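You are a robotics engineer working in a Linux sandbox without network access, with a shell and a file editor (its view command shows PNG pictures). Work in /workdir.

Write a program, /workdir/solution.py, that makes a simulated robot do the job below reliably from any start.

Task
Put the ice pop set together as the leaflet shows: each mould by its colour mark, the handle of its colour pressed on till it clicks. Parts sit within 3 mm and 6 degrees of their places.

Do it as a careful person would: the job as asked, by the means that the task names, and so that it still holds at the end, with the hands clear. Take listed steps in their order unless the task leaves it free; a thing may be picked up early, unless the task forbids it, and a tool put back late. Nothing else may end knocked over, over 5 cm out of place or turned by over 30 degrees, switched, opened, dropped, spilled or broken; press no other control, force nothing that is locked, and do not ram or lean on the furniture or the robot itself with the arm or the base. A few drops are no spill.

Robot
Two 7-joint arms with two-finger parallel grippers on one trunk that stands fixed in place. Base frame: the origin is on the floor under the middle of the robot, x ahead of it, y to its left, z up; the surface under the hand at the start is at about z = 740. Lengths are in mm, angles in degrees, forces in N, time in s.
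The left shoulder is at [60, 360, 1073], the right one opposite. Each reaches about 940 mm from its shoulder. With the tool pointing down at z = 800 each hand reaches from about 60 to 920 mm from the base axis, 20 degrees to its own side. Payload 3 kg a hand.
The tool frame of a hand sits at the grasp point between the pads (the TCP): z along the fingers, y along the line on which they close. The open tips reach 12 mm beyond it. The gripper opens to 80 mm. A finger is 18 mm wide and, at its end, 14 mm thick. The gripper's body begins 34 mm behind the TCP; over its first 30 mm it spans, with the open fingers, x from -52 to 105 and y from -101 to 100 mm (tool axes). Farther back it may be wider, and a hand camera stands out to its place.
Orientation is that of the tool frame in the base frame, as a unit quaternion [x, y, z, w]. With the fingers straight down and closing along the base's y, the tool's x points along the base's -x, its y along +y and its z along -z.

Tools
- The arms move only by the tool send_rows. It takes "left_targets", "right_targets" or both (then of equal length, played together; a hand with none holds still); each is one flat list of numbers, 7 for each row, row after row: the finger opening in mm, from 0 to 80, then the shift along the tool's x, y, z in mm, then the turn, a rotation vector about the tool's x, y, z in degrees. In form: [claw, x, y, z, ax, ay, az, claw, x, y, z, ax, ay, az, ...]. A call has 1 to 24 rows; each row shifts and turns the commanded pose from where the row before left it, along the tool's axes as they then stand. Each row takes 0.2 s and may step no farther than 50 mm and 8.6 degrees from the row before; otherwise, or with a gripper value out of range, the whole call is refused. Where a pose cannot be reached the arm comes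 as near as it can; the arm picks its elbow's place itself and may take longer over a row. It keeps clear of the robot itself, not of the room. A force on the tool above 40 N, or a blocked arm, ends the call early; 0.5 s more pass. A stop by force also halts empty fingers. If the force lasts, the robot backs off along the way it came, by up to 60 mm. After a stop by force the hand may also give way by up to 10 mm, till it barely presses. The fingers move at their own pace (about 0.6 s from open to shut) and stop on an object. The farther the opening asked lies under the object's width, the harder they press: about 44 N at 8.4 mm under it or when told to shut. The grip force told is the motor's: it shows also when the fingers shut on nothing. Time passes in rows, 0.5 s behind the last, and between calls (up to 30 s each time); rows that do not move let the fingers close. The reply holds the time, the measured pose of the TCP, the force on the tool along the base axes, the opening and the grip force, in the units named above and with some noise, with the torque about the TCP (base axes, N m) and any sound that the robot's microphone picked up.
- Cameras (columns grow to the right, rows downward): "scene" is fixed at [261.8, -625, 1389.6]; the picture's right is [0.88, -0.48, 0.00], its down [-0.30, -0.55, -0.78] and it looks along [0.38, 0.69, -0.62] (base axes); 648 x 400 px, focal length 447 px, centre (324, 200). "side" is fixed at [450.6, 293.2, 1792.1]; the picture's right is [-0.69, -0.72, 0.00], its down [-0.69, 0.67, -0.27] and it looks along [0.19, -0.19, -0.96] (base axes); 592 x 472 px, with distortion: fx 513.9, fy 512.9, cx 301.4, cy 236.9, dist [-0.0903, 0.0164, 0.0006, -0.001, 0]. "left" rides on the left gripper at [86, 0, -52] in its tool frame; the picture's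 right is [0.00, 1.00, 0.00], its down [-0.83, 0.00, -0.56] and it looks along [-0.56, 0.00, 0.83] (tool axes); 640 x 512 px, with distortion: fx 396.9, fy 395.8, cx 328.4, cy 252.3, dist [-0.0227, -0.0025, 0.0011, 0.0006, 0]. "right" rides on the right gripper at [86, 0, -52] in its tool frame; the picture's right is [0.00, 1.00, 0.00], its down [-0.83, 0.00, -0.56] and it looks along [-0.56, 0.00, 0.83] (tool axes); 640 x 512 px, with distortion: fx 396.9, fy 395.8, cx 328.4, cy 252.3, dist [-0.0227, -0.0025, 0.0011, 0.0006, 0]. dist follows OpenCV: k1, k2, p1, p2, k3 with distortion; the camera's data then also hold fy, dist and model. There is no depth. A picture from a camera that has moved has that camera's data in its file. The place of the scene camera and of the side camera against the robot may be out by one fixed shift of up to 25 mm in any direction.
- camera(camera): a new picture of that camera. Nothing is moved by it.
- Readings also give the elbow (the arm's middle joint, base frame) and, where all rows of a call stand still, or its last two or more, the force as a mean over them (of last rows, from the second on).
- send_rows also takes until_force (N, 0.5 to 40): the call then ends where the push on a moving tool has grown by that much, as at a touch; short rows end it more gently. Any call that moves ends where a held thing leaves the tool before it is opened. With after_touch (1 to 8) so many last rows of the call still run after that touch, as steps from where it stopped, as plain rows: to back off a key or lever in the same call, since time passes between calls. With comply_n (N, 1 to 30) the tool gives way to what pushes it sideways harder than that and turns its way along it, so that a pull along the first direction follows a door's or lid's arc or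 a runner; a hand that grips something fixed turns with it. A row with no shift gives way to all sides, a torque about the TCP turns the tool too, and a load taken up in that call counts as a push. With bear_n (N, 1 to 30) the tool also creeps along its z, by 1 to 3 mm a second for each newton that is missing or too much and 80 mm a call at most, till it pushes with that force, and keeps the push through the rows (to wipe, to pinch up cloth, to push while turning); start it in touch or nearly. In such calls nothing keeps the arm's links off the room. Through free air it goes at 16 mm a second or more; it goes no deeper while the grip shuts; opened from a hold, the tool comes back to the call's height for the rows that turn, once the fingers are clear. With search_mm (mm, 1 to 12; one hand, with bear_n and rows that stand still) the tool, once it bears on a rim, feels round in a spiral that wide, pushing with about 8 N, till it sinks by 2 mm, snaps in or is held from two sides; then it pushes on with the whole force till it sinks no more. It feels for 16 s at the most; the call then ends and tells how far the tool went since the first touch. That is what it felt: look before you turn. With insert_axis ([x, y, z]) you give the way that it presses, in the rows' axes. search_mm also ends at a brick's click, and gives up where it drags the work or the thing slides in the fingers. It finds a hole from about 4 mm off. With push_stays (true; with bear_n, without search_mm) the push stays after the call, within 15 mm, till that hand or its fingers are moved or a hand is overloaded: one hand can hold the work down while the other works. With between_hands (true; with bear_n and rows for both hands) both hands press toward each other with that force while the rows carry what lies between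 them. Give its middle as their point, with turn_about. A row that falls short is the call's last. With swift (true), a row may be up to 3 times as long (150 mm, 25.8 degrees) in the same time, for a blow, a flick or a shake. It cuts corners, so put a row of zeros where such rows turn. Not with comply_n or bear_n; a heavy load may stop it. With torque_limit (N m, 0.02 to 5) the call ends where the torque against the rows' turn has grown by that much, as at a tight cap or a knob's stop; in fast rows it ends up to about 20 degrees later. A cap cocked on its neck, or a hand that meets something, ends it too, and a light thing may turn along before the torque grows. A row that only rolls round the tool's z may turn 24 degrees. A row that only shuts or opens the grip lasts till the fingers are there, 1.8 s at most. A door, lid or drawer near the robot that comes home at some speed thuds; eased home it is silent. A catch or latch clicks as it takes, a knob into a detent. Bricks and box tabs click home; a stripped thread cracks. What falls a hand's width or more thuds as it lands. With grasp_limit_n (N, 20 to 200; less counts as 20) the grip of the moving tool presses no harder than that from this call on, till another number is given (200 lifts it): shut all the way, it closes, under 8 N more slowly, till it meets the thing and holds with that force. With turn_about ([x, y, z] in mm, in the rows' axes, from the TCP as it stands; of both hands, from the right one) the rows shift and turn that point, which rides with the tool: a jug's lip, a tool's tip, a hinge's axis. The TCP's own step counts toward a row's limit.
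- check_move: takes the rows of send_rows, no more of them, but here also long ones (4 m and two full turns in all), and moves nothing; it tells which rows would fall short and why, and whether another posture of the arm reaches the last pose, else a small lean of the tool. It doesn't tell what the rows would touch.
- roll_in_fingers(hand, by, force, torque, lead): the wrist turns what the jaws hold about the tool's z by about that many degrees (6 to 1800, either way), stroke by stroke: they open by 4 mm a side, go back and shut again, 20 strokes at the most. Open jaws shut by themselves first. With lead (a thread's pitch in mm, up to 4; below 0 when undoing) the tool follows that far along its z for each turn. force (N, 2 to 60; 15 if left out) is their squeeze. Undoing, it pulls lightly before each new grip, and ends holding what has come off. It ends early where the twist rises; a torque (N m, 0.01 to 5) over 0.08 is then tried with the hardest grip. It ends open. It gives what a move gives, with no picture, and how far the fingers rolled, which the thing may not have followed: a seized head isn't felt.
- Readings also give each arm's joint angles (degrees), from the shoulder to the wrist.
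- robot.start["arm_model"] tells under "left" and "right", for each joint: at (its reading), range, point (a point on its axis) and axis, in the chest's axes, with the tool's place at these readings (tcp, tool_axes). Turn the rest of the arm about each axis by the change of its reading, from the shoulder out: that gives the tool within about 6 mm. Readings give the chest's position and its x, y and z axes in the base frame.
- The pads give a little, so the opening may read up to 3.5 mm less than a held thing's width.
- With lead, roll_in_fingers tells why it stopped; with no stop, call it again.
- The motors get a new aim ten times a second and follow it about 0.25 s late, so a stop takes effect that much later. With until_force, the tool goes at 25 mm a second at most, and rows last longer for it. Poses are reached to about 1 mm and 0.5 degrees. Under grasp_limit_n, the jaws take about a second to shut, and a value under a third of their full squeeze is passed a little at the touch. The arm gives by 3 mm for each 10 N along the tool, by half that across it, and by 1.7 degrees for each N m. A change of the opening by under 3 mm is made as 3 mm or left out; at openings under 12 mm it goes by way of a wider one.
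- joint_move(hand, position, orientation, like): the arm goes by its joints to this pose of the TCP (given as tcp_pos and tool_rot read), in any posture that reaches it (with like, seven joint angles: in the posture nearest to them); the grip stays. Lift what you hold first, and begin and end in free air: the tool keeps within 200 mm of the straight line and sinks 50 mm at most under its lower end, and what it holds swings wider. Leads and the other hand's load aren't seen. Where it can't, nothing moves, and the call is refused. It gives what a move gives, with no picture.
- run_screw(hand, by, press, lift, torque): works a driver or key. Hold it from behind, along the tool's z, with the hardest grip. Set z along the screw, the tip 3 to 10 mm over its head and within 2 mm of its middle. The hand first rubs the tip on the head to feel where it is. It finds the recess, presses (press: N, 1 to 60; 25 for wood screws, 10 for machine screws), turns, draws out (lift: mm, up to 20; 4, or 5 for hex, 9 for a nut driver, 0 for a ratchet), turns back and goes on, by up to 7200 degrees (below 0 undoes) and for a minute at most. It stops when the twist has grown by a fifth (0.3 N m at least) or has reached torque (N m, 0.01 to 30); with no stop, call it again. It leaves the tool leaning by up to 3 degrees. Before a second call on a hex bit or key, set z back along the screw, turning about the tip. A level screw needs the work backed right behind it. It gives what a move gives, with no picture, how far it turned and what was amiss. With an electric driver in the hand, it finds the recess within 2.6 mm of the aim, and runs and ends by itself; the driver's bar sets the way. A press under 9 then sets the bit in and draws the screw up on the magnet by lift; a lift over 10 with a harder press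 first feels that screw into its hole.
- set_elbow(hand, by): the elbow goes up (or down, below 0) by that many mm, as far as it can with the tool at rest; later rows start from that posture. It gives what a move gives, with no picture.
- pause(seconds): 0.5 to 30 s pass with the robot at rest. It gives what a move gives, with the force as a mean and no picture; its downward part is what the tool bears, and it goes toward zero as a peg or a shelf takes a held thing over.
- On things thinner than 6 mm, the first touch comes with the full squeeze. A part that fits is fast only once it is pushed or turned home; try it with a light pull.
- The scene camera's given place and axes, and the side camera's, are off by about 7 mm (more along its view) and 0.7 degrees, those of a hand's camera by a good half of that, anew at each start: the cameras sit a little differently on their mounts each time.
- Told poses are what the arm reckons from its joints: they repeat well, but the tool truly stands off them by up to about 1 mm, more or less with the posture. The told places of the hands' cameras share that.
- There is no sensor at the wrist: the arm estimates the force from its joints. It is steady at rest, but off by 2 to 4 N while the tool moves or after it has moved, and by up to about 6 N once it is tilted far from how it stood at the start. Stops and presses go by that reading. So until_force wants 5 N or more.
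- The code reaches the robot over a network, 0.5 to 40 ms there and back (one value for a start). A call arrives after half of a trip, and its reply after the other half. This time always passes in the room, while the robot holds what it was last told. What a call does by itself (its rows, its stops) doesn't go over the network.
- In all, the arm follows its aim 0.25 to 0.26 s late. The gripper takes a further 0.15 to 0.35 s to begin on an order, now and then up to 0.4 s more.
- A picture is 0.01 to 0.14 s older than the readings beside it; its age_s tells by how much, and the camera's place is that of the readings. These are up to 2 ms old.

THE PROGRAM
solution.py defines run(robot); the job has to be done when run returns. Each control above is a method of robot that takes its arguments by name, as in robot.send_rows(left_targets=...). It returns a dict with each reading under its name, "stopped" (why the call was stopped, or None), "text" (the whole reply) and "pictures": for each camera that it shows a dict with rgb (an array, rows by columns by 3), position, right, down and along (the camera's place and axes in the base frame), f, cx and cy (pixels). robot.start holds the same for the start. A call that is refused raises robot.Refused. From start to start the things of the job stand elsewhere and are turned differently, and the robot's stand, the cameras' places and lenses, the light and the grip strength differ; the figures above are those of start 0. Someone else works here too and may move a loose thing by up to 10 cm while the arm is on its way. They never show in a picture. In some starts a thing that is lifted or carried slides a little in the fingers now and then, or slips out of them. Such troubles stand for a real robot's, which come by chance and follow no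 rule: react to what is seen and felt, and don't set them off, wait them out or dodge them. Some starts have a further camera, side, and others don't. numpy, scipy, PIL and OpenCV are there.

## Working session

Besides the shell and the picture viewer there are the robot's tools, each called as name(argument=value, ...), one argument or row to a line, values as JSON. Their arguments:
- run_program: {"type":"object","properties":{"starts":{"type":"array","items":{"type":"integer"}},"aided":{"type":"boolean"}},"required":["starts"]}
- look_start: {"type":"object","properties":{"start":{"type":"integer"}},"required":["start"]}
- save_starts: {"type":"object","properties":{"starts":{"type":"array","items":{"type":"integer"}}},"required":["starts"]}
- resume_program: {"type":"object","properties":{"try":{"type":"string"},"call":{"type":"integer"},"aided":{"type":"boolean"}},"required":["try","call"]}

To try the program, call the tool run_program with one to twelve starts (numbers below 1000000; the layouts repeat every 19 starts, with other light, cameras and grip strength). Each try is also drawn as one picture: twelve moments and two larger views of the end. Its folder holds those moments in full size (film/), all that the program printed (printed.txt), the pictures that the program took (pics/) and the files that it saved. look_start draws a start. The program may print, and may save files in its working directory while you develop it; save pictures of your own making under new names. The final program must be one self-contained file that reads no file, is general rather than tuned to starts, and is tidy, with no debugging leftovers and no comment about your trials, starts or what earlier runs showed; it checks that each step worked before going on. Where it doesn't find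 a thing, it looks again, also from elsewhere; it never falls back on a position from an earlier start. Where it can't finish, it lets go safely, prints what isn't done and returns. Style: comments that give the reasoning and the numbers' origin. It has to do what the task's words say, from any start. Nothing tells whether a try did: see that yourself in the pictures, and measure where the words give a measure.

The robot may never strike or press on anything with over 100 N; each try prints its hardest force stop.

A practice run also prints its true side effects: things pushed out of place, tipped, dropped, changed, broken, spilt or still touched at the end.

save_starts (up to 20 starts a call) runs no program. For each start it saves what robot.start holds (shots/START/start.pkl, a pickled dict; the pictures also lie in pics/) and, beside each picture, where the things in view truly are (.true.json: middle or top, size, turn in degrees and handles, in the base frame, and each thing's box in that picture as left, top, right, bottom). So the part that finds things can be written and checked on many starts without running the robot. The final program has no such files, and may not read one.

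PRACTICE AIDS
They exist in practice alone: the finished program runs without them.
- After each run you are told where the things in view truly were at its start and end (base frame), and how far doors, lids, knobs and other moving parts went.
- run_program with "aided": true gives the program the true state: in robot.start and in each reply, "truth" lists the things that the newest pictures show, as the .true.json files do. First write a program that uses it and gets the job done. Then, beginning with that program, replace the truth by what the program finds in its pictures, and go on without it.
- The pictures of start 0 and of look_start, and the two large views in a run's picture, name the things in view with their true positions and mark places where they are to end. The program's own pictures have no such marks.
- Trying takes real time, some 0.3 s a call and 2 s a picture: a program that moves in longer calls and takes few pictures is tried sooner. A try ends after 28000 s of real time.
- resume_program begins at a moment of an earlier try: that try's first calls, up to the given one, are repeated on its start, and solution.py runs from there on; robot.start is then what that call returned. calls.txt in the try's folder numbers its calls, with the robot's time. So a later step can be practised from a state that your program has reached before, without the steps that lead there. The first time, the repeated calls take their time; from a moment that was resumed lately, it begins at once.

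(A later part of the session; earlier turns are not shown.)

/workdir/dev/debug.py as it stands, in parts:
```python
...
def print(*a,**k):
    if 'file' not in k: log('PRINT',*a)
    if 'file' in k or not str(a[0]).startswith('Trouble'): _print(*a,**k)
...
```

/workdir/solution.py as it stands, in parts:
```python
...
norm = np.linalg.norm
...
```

run_program(
  starts=[179,180,181,182,183,184,185,186,187,188,189,190],
)

```text
start 179: the program ran to its end; ended at 868 s after 496 calls; force stops 0; side effects: none; picture: runs/024_start179/film.png
truly, at the start (base frame, mm): ice pop stand middle [678.0, 137.0, 775.0], turned -137.0 degrees; red ice pop mould middle [599.0, 454.0, 758.0], turned -74.0 degrees; orange ice pop mould middle [686.0, 563.0, 758.0], turned -74.0 degrees; yellow ice pop mould middle [621.0, 377.0, 758.0], turned -74.0 degrees; green ice pop mould middle [730.0, 409.0, 758.0], turned -74.0 degrees; blue ice pop mould middle [576.0, 531.0, 758.0], turned -74.0 degrees; purple ice pop mould middle [708.0, 486.0, 758.0], turned -74.0 degrees; red ice pop handle middle [731.0, -331.0, 759.0], turned 91.0 degrees; orange ice pop handle middle [601.0, -313.0, 759.0], turned -123.0 degrees; yellow ice pop handle middle [740.0, -104.0, 803.0], turned -92.0 degrees; green ice pop handle middle [668.0, -182.0, 803.0], turned -92.0 degrees; blue ice pop handle middle [738.0, -184.0, 803.0], turned -92.0 degrees; purple ice pop handle middle [625.0, -103.0, 764.0], turned 98.0 degrees; handle drainer middle [703.0, -183.0, 773.0], turned -92.0 degrees; mould tray middle [653.0, 470.0, 747.0], turned -74.0 degrees
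truly, at the end (base frame, mm): ice pop stand middle [678.0, 137.0, 775.0], turned -137.0 degrees; red ice pop mould middle [751.0, 164.0, 793.0], turned 43.0 degrees; orange ice pop mould middle [697.0, 115.0, 793.0], turned 43.0 degrees; yellow ice pop mould middle [645.0, 68.0, 793.0], turned 43.0 degrees; green ice pop mould middle [712.0, 207.0, 793.0], turned 43.0 degrees; blue ice pop mould middle [658.0, 159.0, 793.0], turned 42.0 degrees; purple ice pop mould middle [605.0, 110.0, 793.0], turned 43.0 degrees; red ice pop handle middle [751.0, 164.0, 829.0], turned 43.0 degrees; orange ice pop handle middle [697.0, 115.0, 829.0], turned -138.0 degrees; yellow ice pop handle middle [645.0, 68.0, 829.0], turned -137.0 degrees; green ice pop handle middle [712.0, 207.0, 829.0], turned -138.0 degrees; blue ice pop handle middle [658.0, 159.0, 829.0], turned -138.0 degrees; purple ice pop handle middle [605.0, 110.0, 829.0], turned 42.0 degrees; mould tray middle [653.0, 470.0, 747.0], turned -74.0 degrees; handle drainer middle [702.0, -183.0, 773.0], turned -92.0 degrees
All moulds are in and all handles clicked on.

start 180: the program ran to its end; ended at 880 s after 504 calls; force stops 0; side effects: none; picture: runs/024_start180/film.png
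truly, at the start (base frame, mm): ice pop stand middle [631.0, 106.0, 775.0], turned -155.0 degrees; red ice pop mould middle [658.0, 415.0, 758.0], turned -95.0 degrees; orange ice pop mould middle [778.0, 484.0, 758.0], turned -95.0 degrees; yellow ice pop mould middle [650.0, 335.0, 758.0], turned -95.0 degrees; green ice pop mould middle [764.0, 325.0, 758.0], turned -95.0 degrees; blue ice pop mould middle [665.0, 495.0, 758.0], turned -95.0 degrees; purple ice pop mould middle [771.0, 405.0, 758.0], turned -95.0 degrees; red ice pop handle middle [725.0, -312.0, 803.0], turned -93.0 degrees; orange ice pop handle middle [667.0, -352.0, 803.0], turned -112.0 degrees; yellow ice pop handle middle [732.0, -152.0, 803.0], turned -93.0 degrees; green ice pop handle middle [598.0, -286.0, 758.0], turned 100.0 degrees; blue ice pop handle middle [729.0, -232.0, 803.0], turned -93.0 degrees; purple ice pop handle middle [603.0, -110.0, 762.0], turned 175.0 degrees; handle drainer middle [694.0, -230.0, 773.0], turned -93.0 degrees; mould tray middle [714.0, 410.0, 747.0], turned -95.0 degrees
truly, at the end (base frame, mm): ice pop stand middle [630.0, 107.0, 775.0], turned -155.0 degrees; red ice pop mould middle [707.0, 111.0, 793.0], turned 25.0 degrees; orange ice pop mould middle [641.0, 81.0, 793.0], turned -155.0 degrees; yellow ice pop mould middle [576.0, 51.0, 793.0], turned 25.0 degrees; green ice pop mould middle [683.0, 163.0, 793.0], turned 25.0 degrees; blue ice pop mould middle [617.0, 134.0, 793.0], turned 25.0 degrees; purple ice pop mould middle [552.0, 103.0, 793.0], turned 25.0 degrees; red ice pop handle middle [707.0, 111.0, 829.0], turned -155.0 degrees; orange ice pop handle middle [641.0, 81.0, 829.0], turned -156.0 degrees; yellow ice pop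 handle middle [576.0, 51.0, 829.0], turned -156.0 degrees; green ice pop handle middle [683.0, 163.0, 829.0], turned 24.0 degrees; blue ice pop handle middle [617.0, 134.0, 829.0], turned -156.0 degrees; purple ice pop handle middle [552.0, 103.0, 829.0], turned 24.0 degrees; mould tray middle [714.0, 410.0, 747.0], turned -95.0 degrees; handle drainer middle [695.0, -230.0, 773.0], turned -92.0 degrees
Trouble: the orange mould slipped out of the left hand.
All moulds are in and all handles clicked on.

start 181: the program ran to its end; ended at 1007 s after 573 calls; force stops 0; side effects: none; picture: runs/024_start181/film.png
truly, at the start (base frame, mm): ice pop stand middle [662.0, 85.0, 775.0], turned -166.0 degrees; red ice pop mould middle [599.0, 397.0, 758.0], turned -90.0 degrees; orange ice pop mould middle [713.0, 478.0, 758.0], turned -90.0 degrees; yellow ice pop mould middle [600.0, 317.0, 758.0], turned -90.0 degrees; green ice pop mould middle [714.0, 318.0, 758.0], turned -90.0 degrees; blue ice pop mould middle [599.0, 477.0, 758.0], turned -90.0 degrees; purple ice pop mould middle [713.0, 398.0, 758.0], turned -90.0 degrees; red ice pop handle middle [745.0, -308.0, 803.0], turned -79.0 degrees; orange ice pop handle middle [717.0, -387.0, 759.0], turned -88.0 degrees; yellow ice pop handle middle [713.0, -151.0, 803.0], turned -79.0 degrees; green ice pop handle middle [621.0, -252.0, 759.0], turned -81.0 degrees; blue ice pop handle middle [729.0, -230.0, 803.0], turned -79.0 degrees; purple ice pop handle middle [598.0, -162.0, 759.0], turned -76.0 degrees; handle drainer middle [694.0, -237.0, 773.0], turned -79.0 degrees; mould tray middle [656.0, 398.0, 747.0], turned -90.0 degrees
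truly, at the end (base frame, mm): ice pop stand middle [662.0, 85.0, 775.0], turned -166.0 degrees; red ice pop mould middle [738.0, 76.0, 793.0], turned 14.0 degrees; orange ice pop mould middle [669.0, 57.0, 793.0], turned 15.0 degrees; yellow ice pop mould middle [599.0, 39.0, 793.0], turned 14.0 degrees; green ice pop mould middle [724.0, 131.0, 793.0], turned 14.0 degrees; blue ice pop mould middle [654.0, 114.0, 793.0], turned 14.0 degrees; purple ice pop mould middle [585.0, 95.0, 793.0], turned 15.0 degrees; red ice pop handle middle [738.0, 76.0, 829.0], turned -166.0 degrees; orange ice pop handle middle [669.0, 57.0, 829.0], turned -166.0 degrees; yellow ice pop handle middle [599.0, 39.0, 829.0], turned 14.0 degrees; green ice pop handle middle [724.0, 131.0, 829.0], turned 15.0 degrees; blue ice pop handle middle [654.0, 114.0, 829.0], turned 14.0 degrees; purple ice pop handle middle [585.0, 95.0, 829.0], turned -166.0 degrees; mould tray middle [656.0, 398.0, 747.0], turned -90.0 degrees; handle drainer middle [694.0, -237.0, 773.0], turned -79.0 degrees
Trouble: the green handle is not seen clearly in the left hand.
All moulds are in and all handles clicked on.

start 182: the program ran to its end; ended at 970 s after 571 calls; force stops 0; side effects: none; picture: runs/024_start182/film.png
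truly, at the start (base frame, mm): ice pop stand middle [695.0, 101.0, 775.0], turned 168.0 degrees; red ice pop mould middle [592.0, 397.0, 758.0], turned -99.0 degrees; orange ice pop mould middle [717.0, 458.0, 758.0], turned -99.0 degrees; yellow ice pop mould middle [579.0, 318.0, 758.0], turned -99.0 degrees; green ice pop mould middle [692.0, 300.0, 758.0], turned -99.0 degrees; blue ice pop mould middle [605.0, 476.0, 758.0], turned -99.0 degrees; purple ice pop mould middle [704.0, 379.0, 758.0], turned -99.0 degrees; red ice pop handle middle [721.0, -277.0, 803.0], turned -99.0 degrees; orange ice pop handle middle [633.0, -331.0, 759.0], turned 50.0 degrees; yellow ice pop handle middle [747.0, -120.0, 803.0], turned -99.0 degrees; green ice pop handle middle [607.0, -179.0, 762.0], turned -38.0 degrees; blue ice pop handle middle [734.0, -198.0, 803.0], turned -99.0 degrees; purple ice pop handle middle [678.0, -108.0, 803.0], turned -99.0 degrees; handle drainer middle [699.0, -193.0, 773.0], turned -99.0 degrees; mould tray middle [648.0, 388.0, 747.0], turned -99.0 degrees
truly, at the end (base frame, mm): ice pop stand middle [696.0, 102.0, 775.0], turned 168.0 degrees; red ice pop mould middle [761.0, 58.0, 793.0], turned -12.0 degrees; orange ice pop mould middle [690.0, 73.0, 793.0], turned -12.0 degrees; yellow ice pop mould middle [620.0, 87.0, 793.0], turned -12.0 degrees; green ice pop mould middle [772.0, 115.0, 793.0], turned -13.0 degrees; blue ice pop mould middle [702.0, 130.0, 793.0], turned -12.0 degrees; purple ice pop mould middle [631.0, 145.0, 793.0], turned -11.0 degrees; red ice pop handle middle [761.0, 58.0, 829.0], turned 168.0 degrees; orange ice pop handle middle [690.0, 73.0, 829.0], turned 168.0 degrees; yellow ice pop handle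 middle [620.0, 87.0, 829.0], turned 168.0 degrees; green ice pop handle middle [772.0, 115.0, 829.0], turned -12.0 degrees; blue ice pop handle middle [702.0, 130.0, 829.0], turned 168.0 degrees; purple ice pop handle middle [631.0, 145.0, 829.0], turned 168.0 degrees; mould tray middle [648.0, 388.0, 747.0], turned -99.0 degrees; handle drainer middle [699.0, -193.0, 773.0], turned -99.0 degrees
Trouble: the green handle has slid in the right hand.
Trouble: the green handle slipped out of the left hand.
All moulds are in and all handles clicked on.

start 183: the program ran to its end; ended at 910 s after 533 calls; force stops 0; side effects: none; picture: runs/024_start183/film.png
truly, at the start (base frame, mm): ice pop stand middle [600.0, 102.0, 775.0], turned 152.0 degrees; red ice pop mould middle [623.0, 406.0, 758.0], turned -102.0 degrees; orange ice pop mould middle [751.0, 461.0, 758.0], turned -102.0 degrees; yellow ice pop mould middle [607.0, 328.0, 758.0], turned -102.0 degrees; green ice pop mould middle [718.0, 304.0, 758.0], turned -102.0 degrees; blue ice pop mould middle [639.0, 484.0, 758.0], turned -102.0 degrees; purple ice pop mould middle [735.0, 383.0, 758.0], turned -102.0 degrees; red ice pop handle middle [696.0, -297.0, 803.0], turned -92.0 degrees; orange ice pop handle middle [632.0, -335.0, 803.0], turned -40.0 degrees; yellow ice pop handle middle [702.0, -137.0, 803.0], turned -92.0 degrees; green ice pop handle middle [581.0, -222.0, 763.0], turned -157.0 degrees; blue ice pop handle middle [699.0, -217.0, 803.0], turned -92.0 degrees; purple ice pop handle middle [586.0, -88.0, 759.0], turned 177.0 degrees; handle drainer middle [664.0, -216.0, 773.0], turned -92.0 degrees; mould tray middle [679.0, 394.0, 747.0], turned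 -102.0 degrees; pop leaflet middle [938.0, 0.0, 873.0], turned -88.0 degrees
truly, at the end (base frame, mm): ice pop stand middle [601.0, 102.0, 775.0], turned 152.0 degrees; red ice pop mould middle [651.0, 41.0, 793.0], turned 152.0 degrees; orange ice pop mould middle [587.0, 76.0, 793.0], turned 152.0 degrees; yellow ice pop mould middle [524.0, 110.0, 793.0], turned 152.0 degrees; green ice pop mould middle [678.0, 94.0, 793.0], turned -28.0 degrees; blue ice pop mould middle [615.0, 128.0, 793.0], turned -28.0 degrees; purple ice pop mould middle [551.0, 161.0, 793.0], turned -28.0 degrees; red ice pop handle middle [651.0, 41.0, 829.0], turned -28.0 degrees; orange ice pop handle middle [587.0, 76.0, 829.0], turned -28.0 degrees; yellow ice pop handle middle [524.0, 110.0, 829.0], turned -29.0 degrees; green ice pop handle middle [678.0, 94.0, 829.0], turned -28.0 degrees; blue ice pop handle middle [615.0, 128.0, 829.0], turned -28.0 degrees; purple ice pop handle middle [551.0, 161.0, 829.0], turned -28.0 degrees; mould tray middle [679.0, 394.0, 747.0], turned -102.0 degrees; handle drainer middle [664.0, -216.0, 773.0], turned -92.0 degrees
Trouble: the orange handle has slid in the right hand.
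All moulds are in and all handles clicked on.

start 184: the program ran to its end; ended at 869 s after 495 calls; force stops 0; side effects: none; picture: runs/024_start184/film.png
truly, at the start (base frame, mm): ice pop stand middle [696.0, 121.0, 775.0], turned -22.0 degrees; red ice pop mould middle [606.0, 428.0, 758.0], turned -108.0 degrees; orange ice pop mould middle [739.0, 468.0, 758.0], turned -108.0 degrees; yellow ice pop mould middle [581.0, 352.0, 758.0], turned -108.0 degrees; green ice pop mould middle [689.0, 316.0, 758.0], turned -108.0 degrees; blue ice pop mould middle [631.0, 504.0, 758.0], turned -108.0 degrees; purple ice pop mould middle [714.0, 392.0, 758.0], turned -108.0 degrees; red ice pop handle middle [713.0, -292.0, 803.0], turned -90.0 degrees; orange ice pop handle middle [655.0, -358.0, 762.0], turned 95.0 degrees; yellow ice pop handle middle [713.0, -132.0, 803.0], turned -90.0 degrees; green ice pop handle middle [643.0, -212.0, 803.0], turned -90.0 degrees; blue ice pop handle middle [713.0, -212.0, 803.0], turned -90.0 degrees; purple ice pop handle middle [591.0, -80.0, 759.0], turned -163.0 degrees; handle drainer middle [678.0, -212.0, 773.0], turned -90.0 degrees; mould tray middle [660.0, 410.0, 747.0], turned -108.0 degrees; pop leaflet middle [944.0, 36.0, 873.0], turned -91.0 degrees
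truly, at the end (base frame, mm): ice pop stand middle [697.0, 121.0, 775.0], turned -22.0 degrees; red ice pop mould middle [640.0, 175.0, 793.0], turned -22.0 degrees; orange ice pop mould middle [707.0, 148.0, 793.0], turned -22.0 degrees; yellow ice pop mould middle [774.0, 120.0, 793.0], turned 157.0 degrees; green ice pop mould middle [618.0, 120.0, 793.0], turned 158.0 degrees; blue ice pop mould middle [686.0, 93.0, 793.0], turned 158.0 degrees; purple ice pop mould middle [753.0, 66.0, 793.0], turned 157.0 degrees; red ice pop handle middle [640.0, 175.0, 829.0], turned -22.0 degrees; orange ice pop handle middle [707.0, 148.0, 829.0], turned -22.0 degrees; yellow ice pop handle middle [774.0, 120.0, 829.0], turned -22.0 degrees; green ice pop handle middle [618.0, 120.0, 829.0], turned -22.0 degrees; blue ice pop handle middle [686.0, 93.0, 829.0], turned -22.0 degrees; purple ice pop handle middle [753.0, 66.0, 829.0], turned -23.0 degrees; mould tray middle [660.0, 410.0, 747.0], turned -108.0 degrees; handle drainer middle [678.0, -210.0, 773.0], turned -90.0 degrees
Trouble: the green handle has slid in the right hand.
All moulds are in and all handles clicked on.

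start 185: the program ran to its end; ended at 856 s after 485 calls; force stops 0; side effects: none; picture: runs/024_start185/film.png
truly, at the start (base frame, mm): ice pop stand middle [648.0, 13.0, 775.0], turned -17.0 degrees; red ice pop mould middle [608.0, 304.0, 758.0], turned -97.0 degrees; orange ice pop mould middle [730.0, 370.0, 758.0], turned -97.0 degrees; yellow ice pop mould middle [598.0, 224.0, 758.0], turned -97.0 degrees; green ice pop mould middle [711.0, 211.0, 758.0], turned -97.0 degrees; blue ice pop mould middle [617.0, 383.0, 758.0], turned -97.0 degrees; purple ice pop mould middle [721.0, 291.0, 758.0], turned -97.0 degrees; red ice pop handle middle [714.0, -394.0, 803.0], turned 99.0 degrees; orange ice pop handle middle [575.0, -313.0, 759.0], turned -123.0 degrees; yellow ice pop handle middle [711.0, -191.0, 803.0], turned -91.0 degrees; green ice pop handle middle [640.0, -270.0, 803.0], turned -91.0 degrees; blue ice pop handle middle [710.0, -271.0, 803.0], turned -91.0 degrees; purple ice pop handle middle [641.0, -190.0, 803.0], turned -91.0 degrees; handle drainer middle [675.0, -271.0, 773.0], turned -91.0 degrees; mould tray middle [664.0, 297.0, 747.0], turned -97.0 degrees
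truly, at the end (base frame, mm): ice pop stand middle [648.0, 14.0, 775.0], turned -17.0 degrees; red ice pop mould middle [588.0, 62.0, 793.0], turned -16.0 degrees; orange ice pop mould middle [656.0, 42.0, 793.0], turned -17.0 degrees; yellow ice pop mould middle [726.0, 20.0, 793.0], turned -16.0 degrees; green ice pop mould middle [570.0, 7.0, 793.0], turned 163.0 degrees; blue ice pop mould middle [639.0, -14.0, 793.0], turned 163.0 degrees; purple ice pop mould middle [709.0, -35.0, 793.0], turned -17.0 degrees; red ice pop handle middle [588.0, 62.0, 829.0], turned 164.0 degrees; orange ice pop handle middle [656.0, 42.0, 829.0], turned -16.0 degrees; yellow ice pop handle middle [726.0, 20.0, 829.0], turned -16.0 degrees; green ice pop handle middle [570.0, 7.0, 829.0], turned -16.0 degrees; blue ice pop handle middle [639.0, -14.0, 829.0], turned -17.0 degrees; purple ice pop handle middle [709.0, -35.0, 829.0], turned 163.0 degrees; handle drainer middle [675.0, -271.0, 773.0], turned -91.0 degrees; mould tray middle [664.0, 297.0, 747.0], turned -97.0 degrees
truly, parts that move: freezer door turns from 0 (shut) to 135 (open) degrees: 111 at the start, 111 to 111 on the way, 111 at the end
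Trouble: the yellow mould slipped out of the left hand.
All moulds are in and all handles clicked on.

start 186: the program ran to its end; ended at 786 s after 451 calls; force stops 0; side effects: none; picture: runs/024_start186/film.png
truly, at the start (base frame, mm): ice pop stand middle [678.0, 65.0, 775.0], turned -171.0 degrees; red ice pop mould middle [600.0, 343.0, 758.0], turned -80.0 degrees; orange ice pop mould middle [699.0, 441.0, 758.0], turned -80.0 degrees; yellow ice pop mould middle [613.0, 264.0, 758.0], turned -80.0 degrees; green ice pop mould middle [726.0, 283.0, 758.0], turned -80.0 degrees; blue ice pop mould middle [586.0, 422.0, 758.0], turned -80.0 degrees; purple ice pop mould middle [712.0, 362.0, 758.0], turned -80.0 degrees; red ice pop handle middle [765.0, -321.0, 803.0], turned -80.0 degrees; orange ice pop handle middle [696.0, -333.0, 803.0], turned -80.0 degrees; yellow ice pop handle middle [738.0, -163.0, 803.0], turned -80.0 degrees; green ice pop handle middle [639.0, -257.0, 764.0], turned 127.0 degrees; blue ice pop handle middle [752.0, -242.0, 803.0], turned -80.0 degrees; purple ice pop handle middle [654.0, -128.0, 801.0], turned 56.0 degrees; mould tray middle [656.0, 353.0, 747.0], turned -80.0 degrees; handle drainer middle [717.0, -248.0, 773.0], turned -80.0 degrees
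truly, at the end (base frame, mm): ice pop stand middle [678.0, 66.0, 775.0], turned -170.0 degrees; red ice pop mould middle [754.0, 48.0, 793.0], turned 10.0 degrees; orange ice pop mould middle [682.0, 37.0, 793.0], turned 10.0 degrees; yellow ice pop mould middle [611.0, 24.0, 793.0], turned -170.0 degrees; green ice pop mould middle [744.0, 106.0, 793.0], turned 9.0 degrees; blue ice pop mould middle [673.0, 93.0, 793.0], turned 9.0 degrees; purple ice pop mould middle [602.0, 82.0, 793.0], turned 10.0 degrees; red ice pop handle middle [754.0, 48.0, 829.0], turned 10.0 degrees; orange ice pop handle middle [682.0, 37.0, 829.0], turned 10.0 degrees; yellow ice pop handle middle [611.0, 24.0, 829.0], turned -170.0 degrees; green ice pop handle middle [744.0, 106.0, 829.0], turned -170.0 degrees; blue ice pop handle middle [673.0, 93.0, 829.0], turned 10.0 degrees; purple ice pop handle middle [602.0, 82.0, 829.0], turned 9.0 degrees; mould tray middle [656.0, 353.0, 747.0], turned -80.0 degrees; handle drainer middle [717.0, -248.0, 773.0], turned -80.0 degrees
All moulds are in and all handles clicked on.

start 187: the program ran to its end; ended at 839 s after 490 calls; force stops 0; side effects: none; picture: runs/024_start187/film.png
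truly, at the start (base frame, mm): ice pop stand middle [647.0, -58.0, 775.0], turned 19.0 degrees; red ice pop mould middle [568.0, 334.0, 758.0], turned -89.0 degrees; orange ice pop mould middle [680.0, 416.0, 758.0], turned -89.0 degrees; yellow ice pop mould middle [570.0, 254.0, 758.0], turned -89.0 degrees; green ice pop mould middle [684.0, 256.0, 758.0], turned -89.0 degrees; blue ice pop mould middle [566.0, 414.0, 758.0], turned -89.0 degrees; purple ice pop mould middle [682.0, 336.0, 758.0], turned -89.0 degrees; red ice pop handle middle [727.0, -378.0, 803.0], turned -83.0 degrees; orange ice pop handle middle [597.0, -409.0, 762.0], turned -177.0 degrees; yellow ice pop handle middle [708.0, -219.0, 803.0], turned -83.0 degrees; green ice pop handle middle [648.0, -307.0, 803.0], turned -83.0 degrees; blue ice pop handle middle [718.0, -298.0, 803.0], turned -83.0 degrees; purple ice pop handle middle [574.0, -202.0, 759.0], turned -65.0 degrees; handle drainer middle [683.0, -303.0, 773.0], turned -83.0 degrees; mould tray middle [625.0, 335.0, 747.0], turned -89.0 degrees; pop leaflet middle [916.0, -45.0, 873.0], turned -87.0 degrees
truly, at the end (base frame, mm): ice pop stand middle [648.0, -58.0, 775.0], turned 19.0 degrees; red ice pop mould middle [570.0, -54.0, 793.0], turned 20.0 degrees; orange ice pop mould middle [638.0, -32.0, 793.0], turned 19.0 degrees; yellow ice pop mould middle [706.0, -7.0, 793.0], turned 19.0 degrees; green ice pop mould middle [589.0, -109.0, 793.0], turned 19.0 degrees; blue ice pop mould middle [657.0, -85.0, 793.0], turned 19.0 degrees; purple ice pop mould middle [725.0, -61.0, 793.0], turned 20.0 degrees; red ice pop handle middle [570.0, -54.0, 829.0], turned -161.0 degrees; orange ice pop handle middle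 [638.0, -32.0, 829.0], turned -161.0 degrees; yellow ice pop handle middle [706.0, -7.0, 829.0], turned -161.0 degrees; green ice pop handle middle [589.0, -109.0, 829.0], turned 18.0 degrees; blue ice pop handle middle [657.0, -85.0, 829.0], turned 19.0 degrees; purple ice pop handle middle [725.0, -61.0, 829.0], turned 19.0 degrees; mould tray middle [625.0, 335.0, 747.0], turned -89.0 degrees; handle drainer middle [683.0, -303.0, 773.0], turned -83.0 degrees
All moulds are in and all handles clicked on.

start 188: the program ran to its end; ended at 952 s after 557 calls; force stops 0; side effects: none; picture: runs/024_start188/film.png
truly, at the start (base frame, mm): ice pop stand middle [641.0, 100.0, 775.0], turned -172.0 degrees; red ice pop mould middle [589.0, 394.0, 758.0], turned -98.0 degrees; orange ice pop mould middle [714.0, 457.0, 758.0], turned -98.0 degrees; yellow ice pop mould middle [578.0, 315.0, 758.0], turned -98.0 degrees; green ice pop mould middle [691.0, 298.0, 758.0], turned -98.0 degrees; blue ice pop mould middle [601.0, 473.0, 758.0], turned -98.0 degrees; purple ice pop mould middle [702.0, 377.0, 758.0], turned -98.0 degrees; red ice pop handle middle [818.0, -324.0, 759.0], turned 79.0 degrees; orange ice pop handle middle [662.0, -338.0, 759.0], turned -105.0 degrees; yellow ice pop handle middle [750.0, -109.0, 803.0], turned -81.0 degrees; green ice pop handle middle [643.0, -252.0, 762.0], turned -141.0 degrees; blue ice pop handle middle [762.0, -188.0, 803.0], turned -81.0 degrees; purple ice pop handle middle [653.0, -55.0, 759.0], turned -59.0 degrees; handle drainer middle [728.0, -193.0, 773.0], turned -81.0 degrees; mould tray middle [645.0, 386.0, 747.0], turned -98.0 degrees
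truly, at the end (base frame, mm): ice pop stand middle [641.0, 100.0, 775.0], turned -172.0 degrees; red ice pop mould middle [716.0, 82.0, 793.0], turned 8.0 degrees; orange ice pop mould middle [645.0, 72.0, 793.0], turned 8.0 degrees; yellow ice pop mould middle [573.0, 62.0, 793.0], turned -172.0 degrees; green ice pop mould middle [708.0, 139.0, 793.0], turned 7.0 degrees; blue ice pop mould middle [636.0, 129.0, 793.0], turned 8.0 degrees; purple ice pop mould middle [565.0, 119.0, 793.0], turned 8.0 degrees; red ice pop handle middle [716.0, 82.0, 829.0], turned 8.0 degrees; orange ice pop handle middle [645.0, 72.0, 829.0], turned -172.0 degrees; yellow ice pop handle middle [573.0, 62.0, 829.0], turned -172.0 degrees; green ice pop handle middle [708.0, 139.0, 829.0], turned 8.0 degrees; blue ice pop handle middle [636.0, 129.0, 829.0], turned 8.0 degrees; purple ice pop handle middle [565.0, 119.0, 829.0], turned 8.0 degrees; mould tray middle [645.0, 386.0, 747.0], turned -98.0 degrees
All moulds are in and all handles clicked on.

start 189: the program ran to its end; ended at 844 s after 475 calls; force stops 0; side effects: none; picture: runs/024_start189/film.png
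truly, at the start (base frame, mm): ice pop stand middle [666.0, 94.0, 775.0], turned -132.0 degrees; red ice pop mould middle [585.0, 393.0, 758.0], turned -74.0 degrees; orange ice pop mould middle [673.0, 501.0, 758.0], turned -74.0 degrees; yellow ice pop mould middle [607.0, 316.0, 758.0], turned -74.0 degrees; green ice pop mould middle [717.0, 348.0, 758.0], turned -74.0 degrees; blue ice pop mould middle [563.0, 470.0, 758.0], turned -74.0 degrees; purple ice pop mould middle [695.0, 424.0, 758.0], turned -74.0 degrees; red ice pop handle middle [735.0, -278.0, 803.0], turned -75.0 degrees; orange ice pop handle middle [624.0, -326.0, 763.0], turned 173.0 degrees; yellow ice pop handle middle [695.0, -123.0, 803.0], turned -75.0 degrees; green ice pop handle middle [647.0, -218.0, 803.0], turned -75.0 degrees; blue ice pop handle middle [715.0, -200.0, 803.0], turned -75.0 degrees; purple ice pop handle middle [590.0, -167.0, 759.0], turned -75.0 degrees; mould tray middle [640.0, 409.0, 747.0], turned -74.0 degrees; handle drainer middle [681.0, -209.0, 773.0], turned -75.0 degrees
truly, at the end (base frame, mm): ice pop stand middle [666.0, 94.0, 775.0], turned -132.0 degrees; red ice pop mould middle [736.0, 129.0, 793.0], turned 48.0 degrees; orange ice pop mould middle [688.0, 75.0, 793.0], turned 48.0 degrees; yellow ice pop mould middle [640.0, 21.0, 793.0], turned -132.0 degrees; green ice pop mould middle [692.0, 168.0, 793.0], turned 48.0 degrees; blue ice pop mould middle [645.0, 114.0, 793.0], turned 48.0 degrees; purple ice pop mould middle [597.0, 61.0, 793.0], turned 48.0 degrees; red ice pop handle middle [736.0, 129.0, 829.0], turned -132.0 degrees; orange ice pop handle middle [688.0, 75.0, 829.0], turned -132.0 degrees; yellow ice pop handle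 middle [640.0, 21.0, 829.0], turned -132.0 degrees; green ice pop handle middle [692.0, 168.0, 829.0], turned -132.0 degrees; blue ice pop handle middle [645.0, 114.0, 829.0], turned 48.0 degrees; purple ice pop handle middle [597.0, 61.0, 829.0], turned 48.0 degrees; mould tray middle [640.0, 409.0, 747.0], turned -74.0 degrees; handle drainer middle [682.0, -209.0, 773.0], turned -75.0 degrees
All moulds are in and all handles clicked on.

start 190: the program ran to its end; ended at 913 s after 531 calls; force stops 0; side effects: none; picture: runs/024_start190/film.png
truly, at the start (base frame, mm): ice pop stand middle [696.0, 73.0, 775.0], turned 73.0 degrees; red ice pop mould middle [623.0, 376.0, 758.0], turned -79.0 degrees; orange ice pop mould middle [720.0, 476.0, 758.0], turned -79.0 degrees; yellow ice pop mould middle [637.0, 298.0, 758.0], turned -79.0 degrees; green ice pop mould middle [749.0, 318.0, 758.0], turned -79.0 degrees; blue ice pop mould middle [608.0, 455.0, 758.0], turned -79.0 degrees; purple ice pop mould middle [735.0, 397.0, 758.0], turned -79.0 degrees; red ice pop handle middle [713.0, -292.0, 803.0], turned -90.0 degrees; orange ice pop handle middle [598.0, -345.0, 759.0], turned -107.0 degrees; yellow ice pop handle middle [713.0, -132.0, 803.0], turned -90.0 degrees; green ice pop handle middle [643.0, -212.0, 803.0], turned -90.0 degrees; blue ice pop handle middle [713.0, -212.0, 803.0], turned -90.0 degrees; purple ice pop handle middle [609.0, -125.0, 763.0], turned -159.0 degrees; handle drainer middle [678.0, -212.0, 773.0], turned -90.0 degrees; mould tray middle [679.0, 387.0, 747.0], turned -79.0 degrees
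truly, at the end (base frame, mm): ice pop stand middle [696.0, 74.0, 775.0], turned 73.0 degrees; red ice pop mould middle [647.0, 13.0, 793.0], turned 72.0 degrees; orange ice pop mould middle [669.0, 82.0, 793.0], turned 72.0 degrees; yellow ice pop mould middle [689.0, 151.0, 793.0], turned 72.0 degrees; green ice pop mould middle [703.0, -4.0, 793.0], turned 72.0 degrees; blue ice pop mould middle [723.0, 65.0, 793.0], turned 73.0 degrees; purple ice pop mould middle [744.0, 134.0, 793.0], turned 73.0 degrees; red ice pop handle middle [647.0, 13.0, 829.0], turned -107.0 degrees; orange ice pop handle middle [669.0, 82.0, 829.0], turned -108.0 degrees; yellow ice pop handle middle [689.0, 151.0, 829.0], turned -108.0 degrees; green ice pop handle middle [703.0, -4.0, 829.0], turned -108.0 degrees; blue ice pop handle middle [723.0, 65.0, 829.0], turned -107.0 degrees; purple ice pop handle middle [744.0, 134.0, 829.0], turned 73.0 degrees; mould tray middle [679.0, 387.0, 747.0], turned -79.0 degrees; handle drainer middle [678.0, -211.0, 773.0], turned -90.0 degrees
Trouble: the orange mould did not go home.
All moulds are in and all handles clicked on.
```

```bash
cd /workdir; cat > /tmp/chk2.py <<'E'
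import numpy as np
D={179:((678,137,-137),[(751,164,43),(697,115,43),(645,68,43),(712,207,43),(658,159,42),(605,110,43)],[43,-138,-137,-138,-138,42]),
180:((630,107,-155),[(707,111,25),(641,81,-155),(576,51,25),(683,163,25),(617,134,25),(552,103,25)],[-155,-156,-156,24,-156,24]),
181:((662,85,-166),[(738,76,14),(669,57,15),(599,39,14),(724,131,14),(654,114,14),(585,95,15)],[-166,-166,14,15,14,-166]),
182:((696,102,168),[(761,58,-12),(690,73,-12),(620,87,-12),(772,115,-13),(702,130,-12),(631,145,-11)],[168,168,168,-12,168,168]),
183:((601,102,152),[(651,41,152),(587,76,152),(524,110,152),(678,94,-28),(615,128,-28),(551,161,-28)],[-28,-28,-29,-28,-28,-28]),
184:((697,121,-22),[(640,175,-22),(707,148,-22),(774,120,157),(618,120,158),(686,93,158),(753,66,157)],[-22,-22,-22,-22,-22,-23]),
185:((648,14,-17),[(588,62,-16),(656,42,-17),(726,20,-16),(570,7,163),(639,-14,163),(709,-35,-17)],[164,-16,-16,-16,-17,163]),
186:((678,66,-170),[(754,48,10),(682,37,10),(611,24,-170),(744,106,9),(673,93,9),(602,82,10)],[10,10,-170,-170,10,9]),
187:((648,-58,19),[(570,-54,20),(638,-32,19),(706,-7,19),(589,-109,19),(657,-85,19),(725,-61,20)],[-161,-161,-161,18,19,19]),
188:((641,100,-172),[(716,82,8),(645,72,8),(573,62,-172),(708,139,7),(636,129,8),(565,119,8)],[8,-172,-172,8,8,8]),
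189:((666,94,-132),[(736,129,48),(688,75,48),(640,21,-132),(692,168,48),(645,114,48),(597,61,48)],[-132,-132,-132,-132,48,48]),
190:((696,74,73),[(647,13,72),(669,82,72),(689,151,72),(703,-4,72),(723,65,73),(744,134,73)],[-107,-108,-108,-108,-107,73])}
H=np.array([[x,y] for y in (29,-29) for x in (-72,0,72)])
for s,(st,m,h) in D.items():
    a=np.radians(st[2]);R=np.array([[np.cos(a),-np.sin(a)],[np.sin(a),np.cos(a)]]);m=np.array(m)
    d=np.linalg.norm(H@R.T+st[:2]-m[:,:2],axis=1);y=np.abs((np.r_[m[:,2],h]-st[2]+90)%180-90)
    print(s,'max mm %.1f'%d.max(),'max deg',y.max())
E
python /tmp/chk2.py; cat runs/024_start190/printed.txt; ls runs/024_start190/pics | grep png | sed -n 14,40p | tr '\n' ' '; cat dev/mont.py; cmp solution.py runs/024_start190/solution.py && echo same
```

```text
179 max mm 1.3 max deg 1
180 max mm 1.3 max deg 1
181 max mm 1.9 max deg 1
182 max mm 1.7 max deg 1
183 max mm 1.6 max deg 1
184 max mm 1.8 max deg 1
185 max mm 1.0 max deg 1
186 max mm 1.9 max deg 1
187 max mm 1.5 max deg 1
188 max mm 1.0 max deg 1
189 max mm 1.3 max deg 0
190 max mm 0.9 max deg 1
Trouble: the orange mould did not go home.
All moulds are in and all handles clicked on.
051_right.png 056_right.png 061_right.png 068_right.png 074_right.png 086_right.png 087_left.png 094_right.png 095_left.png 106_left.png 112_left.png 123_left.png 124_right.png 138_left.png 139_right.png 146_left.png 147_right.png 158_left.png 164_left.png 174_left.png 175_right.png 182_left.png 183_right.png 193_left.png 198_left.png 206_left.png 207_right.png import sys,cv2,numpy as np
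out=sys.argv[1];cols=int(sys.argv[2]);sc=float(sys.argv[3]);ims=[]
for f in sys.argv[4:]:
    im=cv2.imread(f);im=cv2.resize(im,(int(640*sc),int(512*sc)),interpolation=cv2.INTER_AREA if sc<1 else cv2.INTER_CUBIC)
    cv2.putText(im,f.split('/')[-1][:-4],(5,18),0,0.55,(0,255,255),1);ims.append(im)
while len(ims)%cols: ims.append(np.zeros_like(ims[0]))
cv2.imwrite(out,np.vstack([np.hstack(ims[k:k+cols]) for k in range(0,len(ims),cols)]))
same
```

```bash
cd /workdir && P=runs/024_start190/pics; python dev/mont.py my/m190.png 3 0.7 $P/123_left.png $P/124_right.png $P/138_left.png $P/139_right.png $P/146_left.png $P/147_right.png; sed -n 122,147p runs/024_start190/calls.txt | tr '\n' ';'
```

```text
122 229.1 s send_rows;123 229.2 s camera;124 229.2 s camera;125 235.7 s joint_move;126 237.3 s joint_move;127 238.0 s send_rows;128 239.2 s send_rows;129 241.2 s joint_move;130 243.1 s joint_move;131 245.1 s joint_move;132 246.2 s joint_move;133 247.0 s send_rows;134 247.0 s camera;135 249.9 s send_rows;136 251.5 s send_rows;137 253.7 s send_rows;138 255.6 s send_rows;139 255.6 s camera;140 256.8 s joint_move;141 258.7 s joint_move;142 260.7 s joint_move;143 262.6 s joint_move;144 263.4 s send_rows;145 266.1 s joint_move;146 267.7 s joint_move;147 268.4 s send_rows;
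```

View /workdir/my/m190.png

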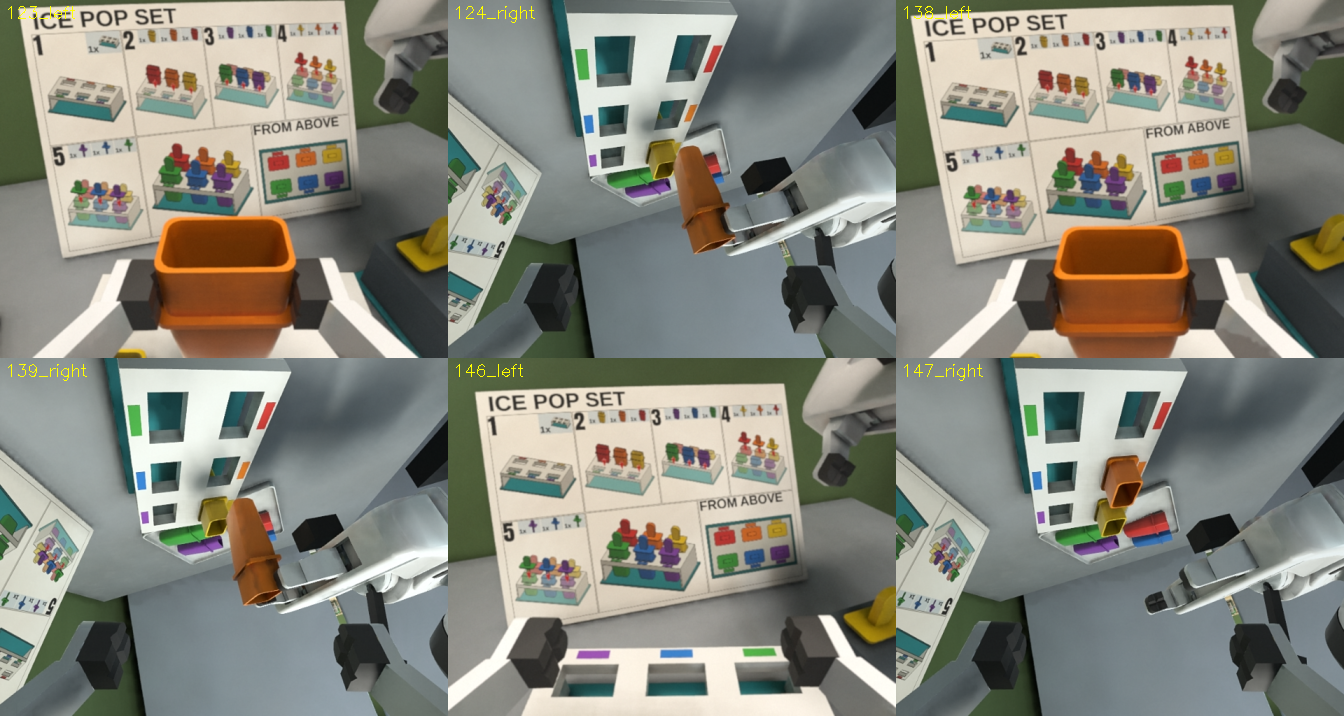

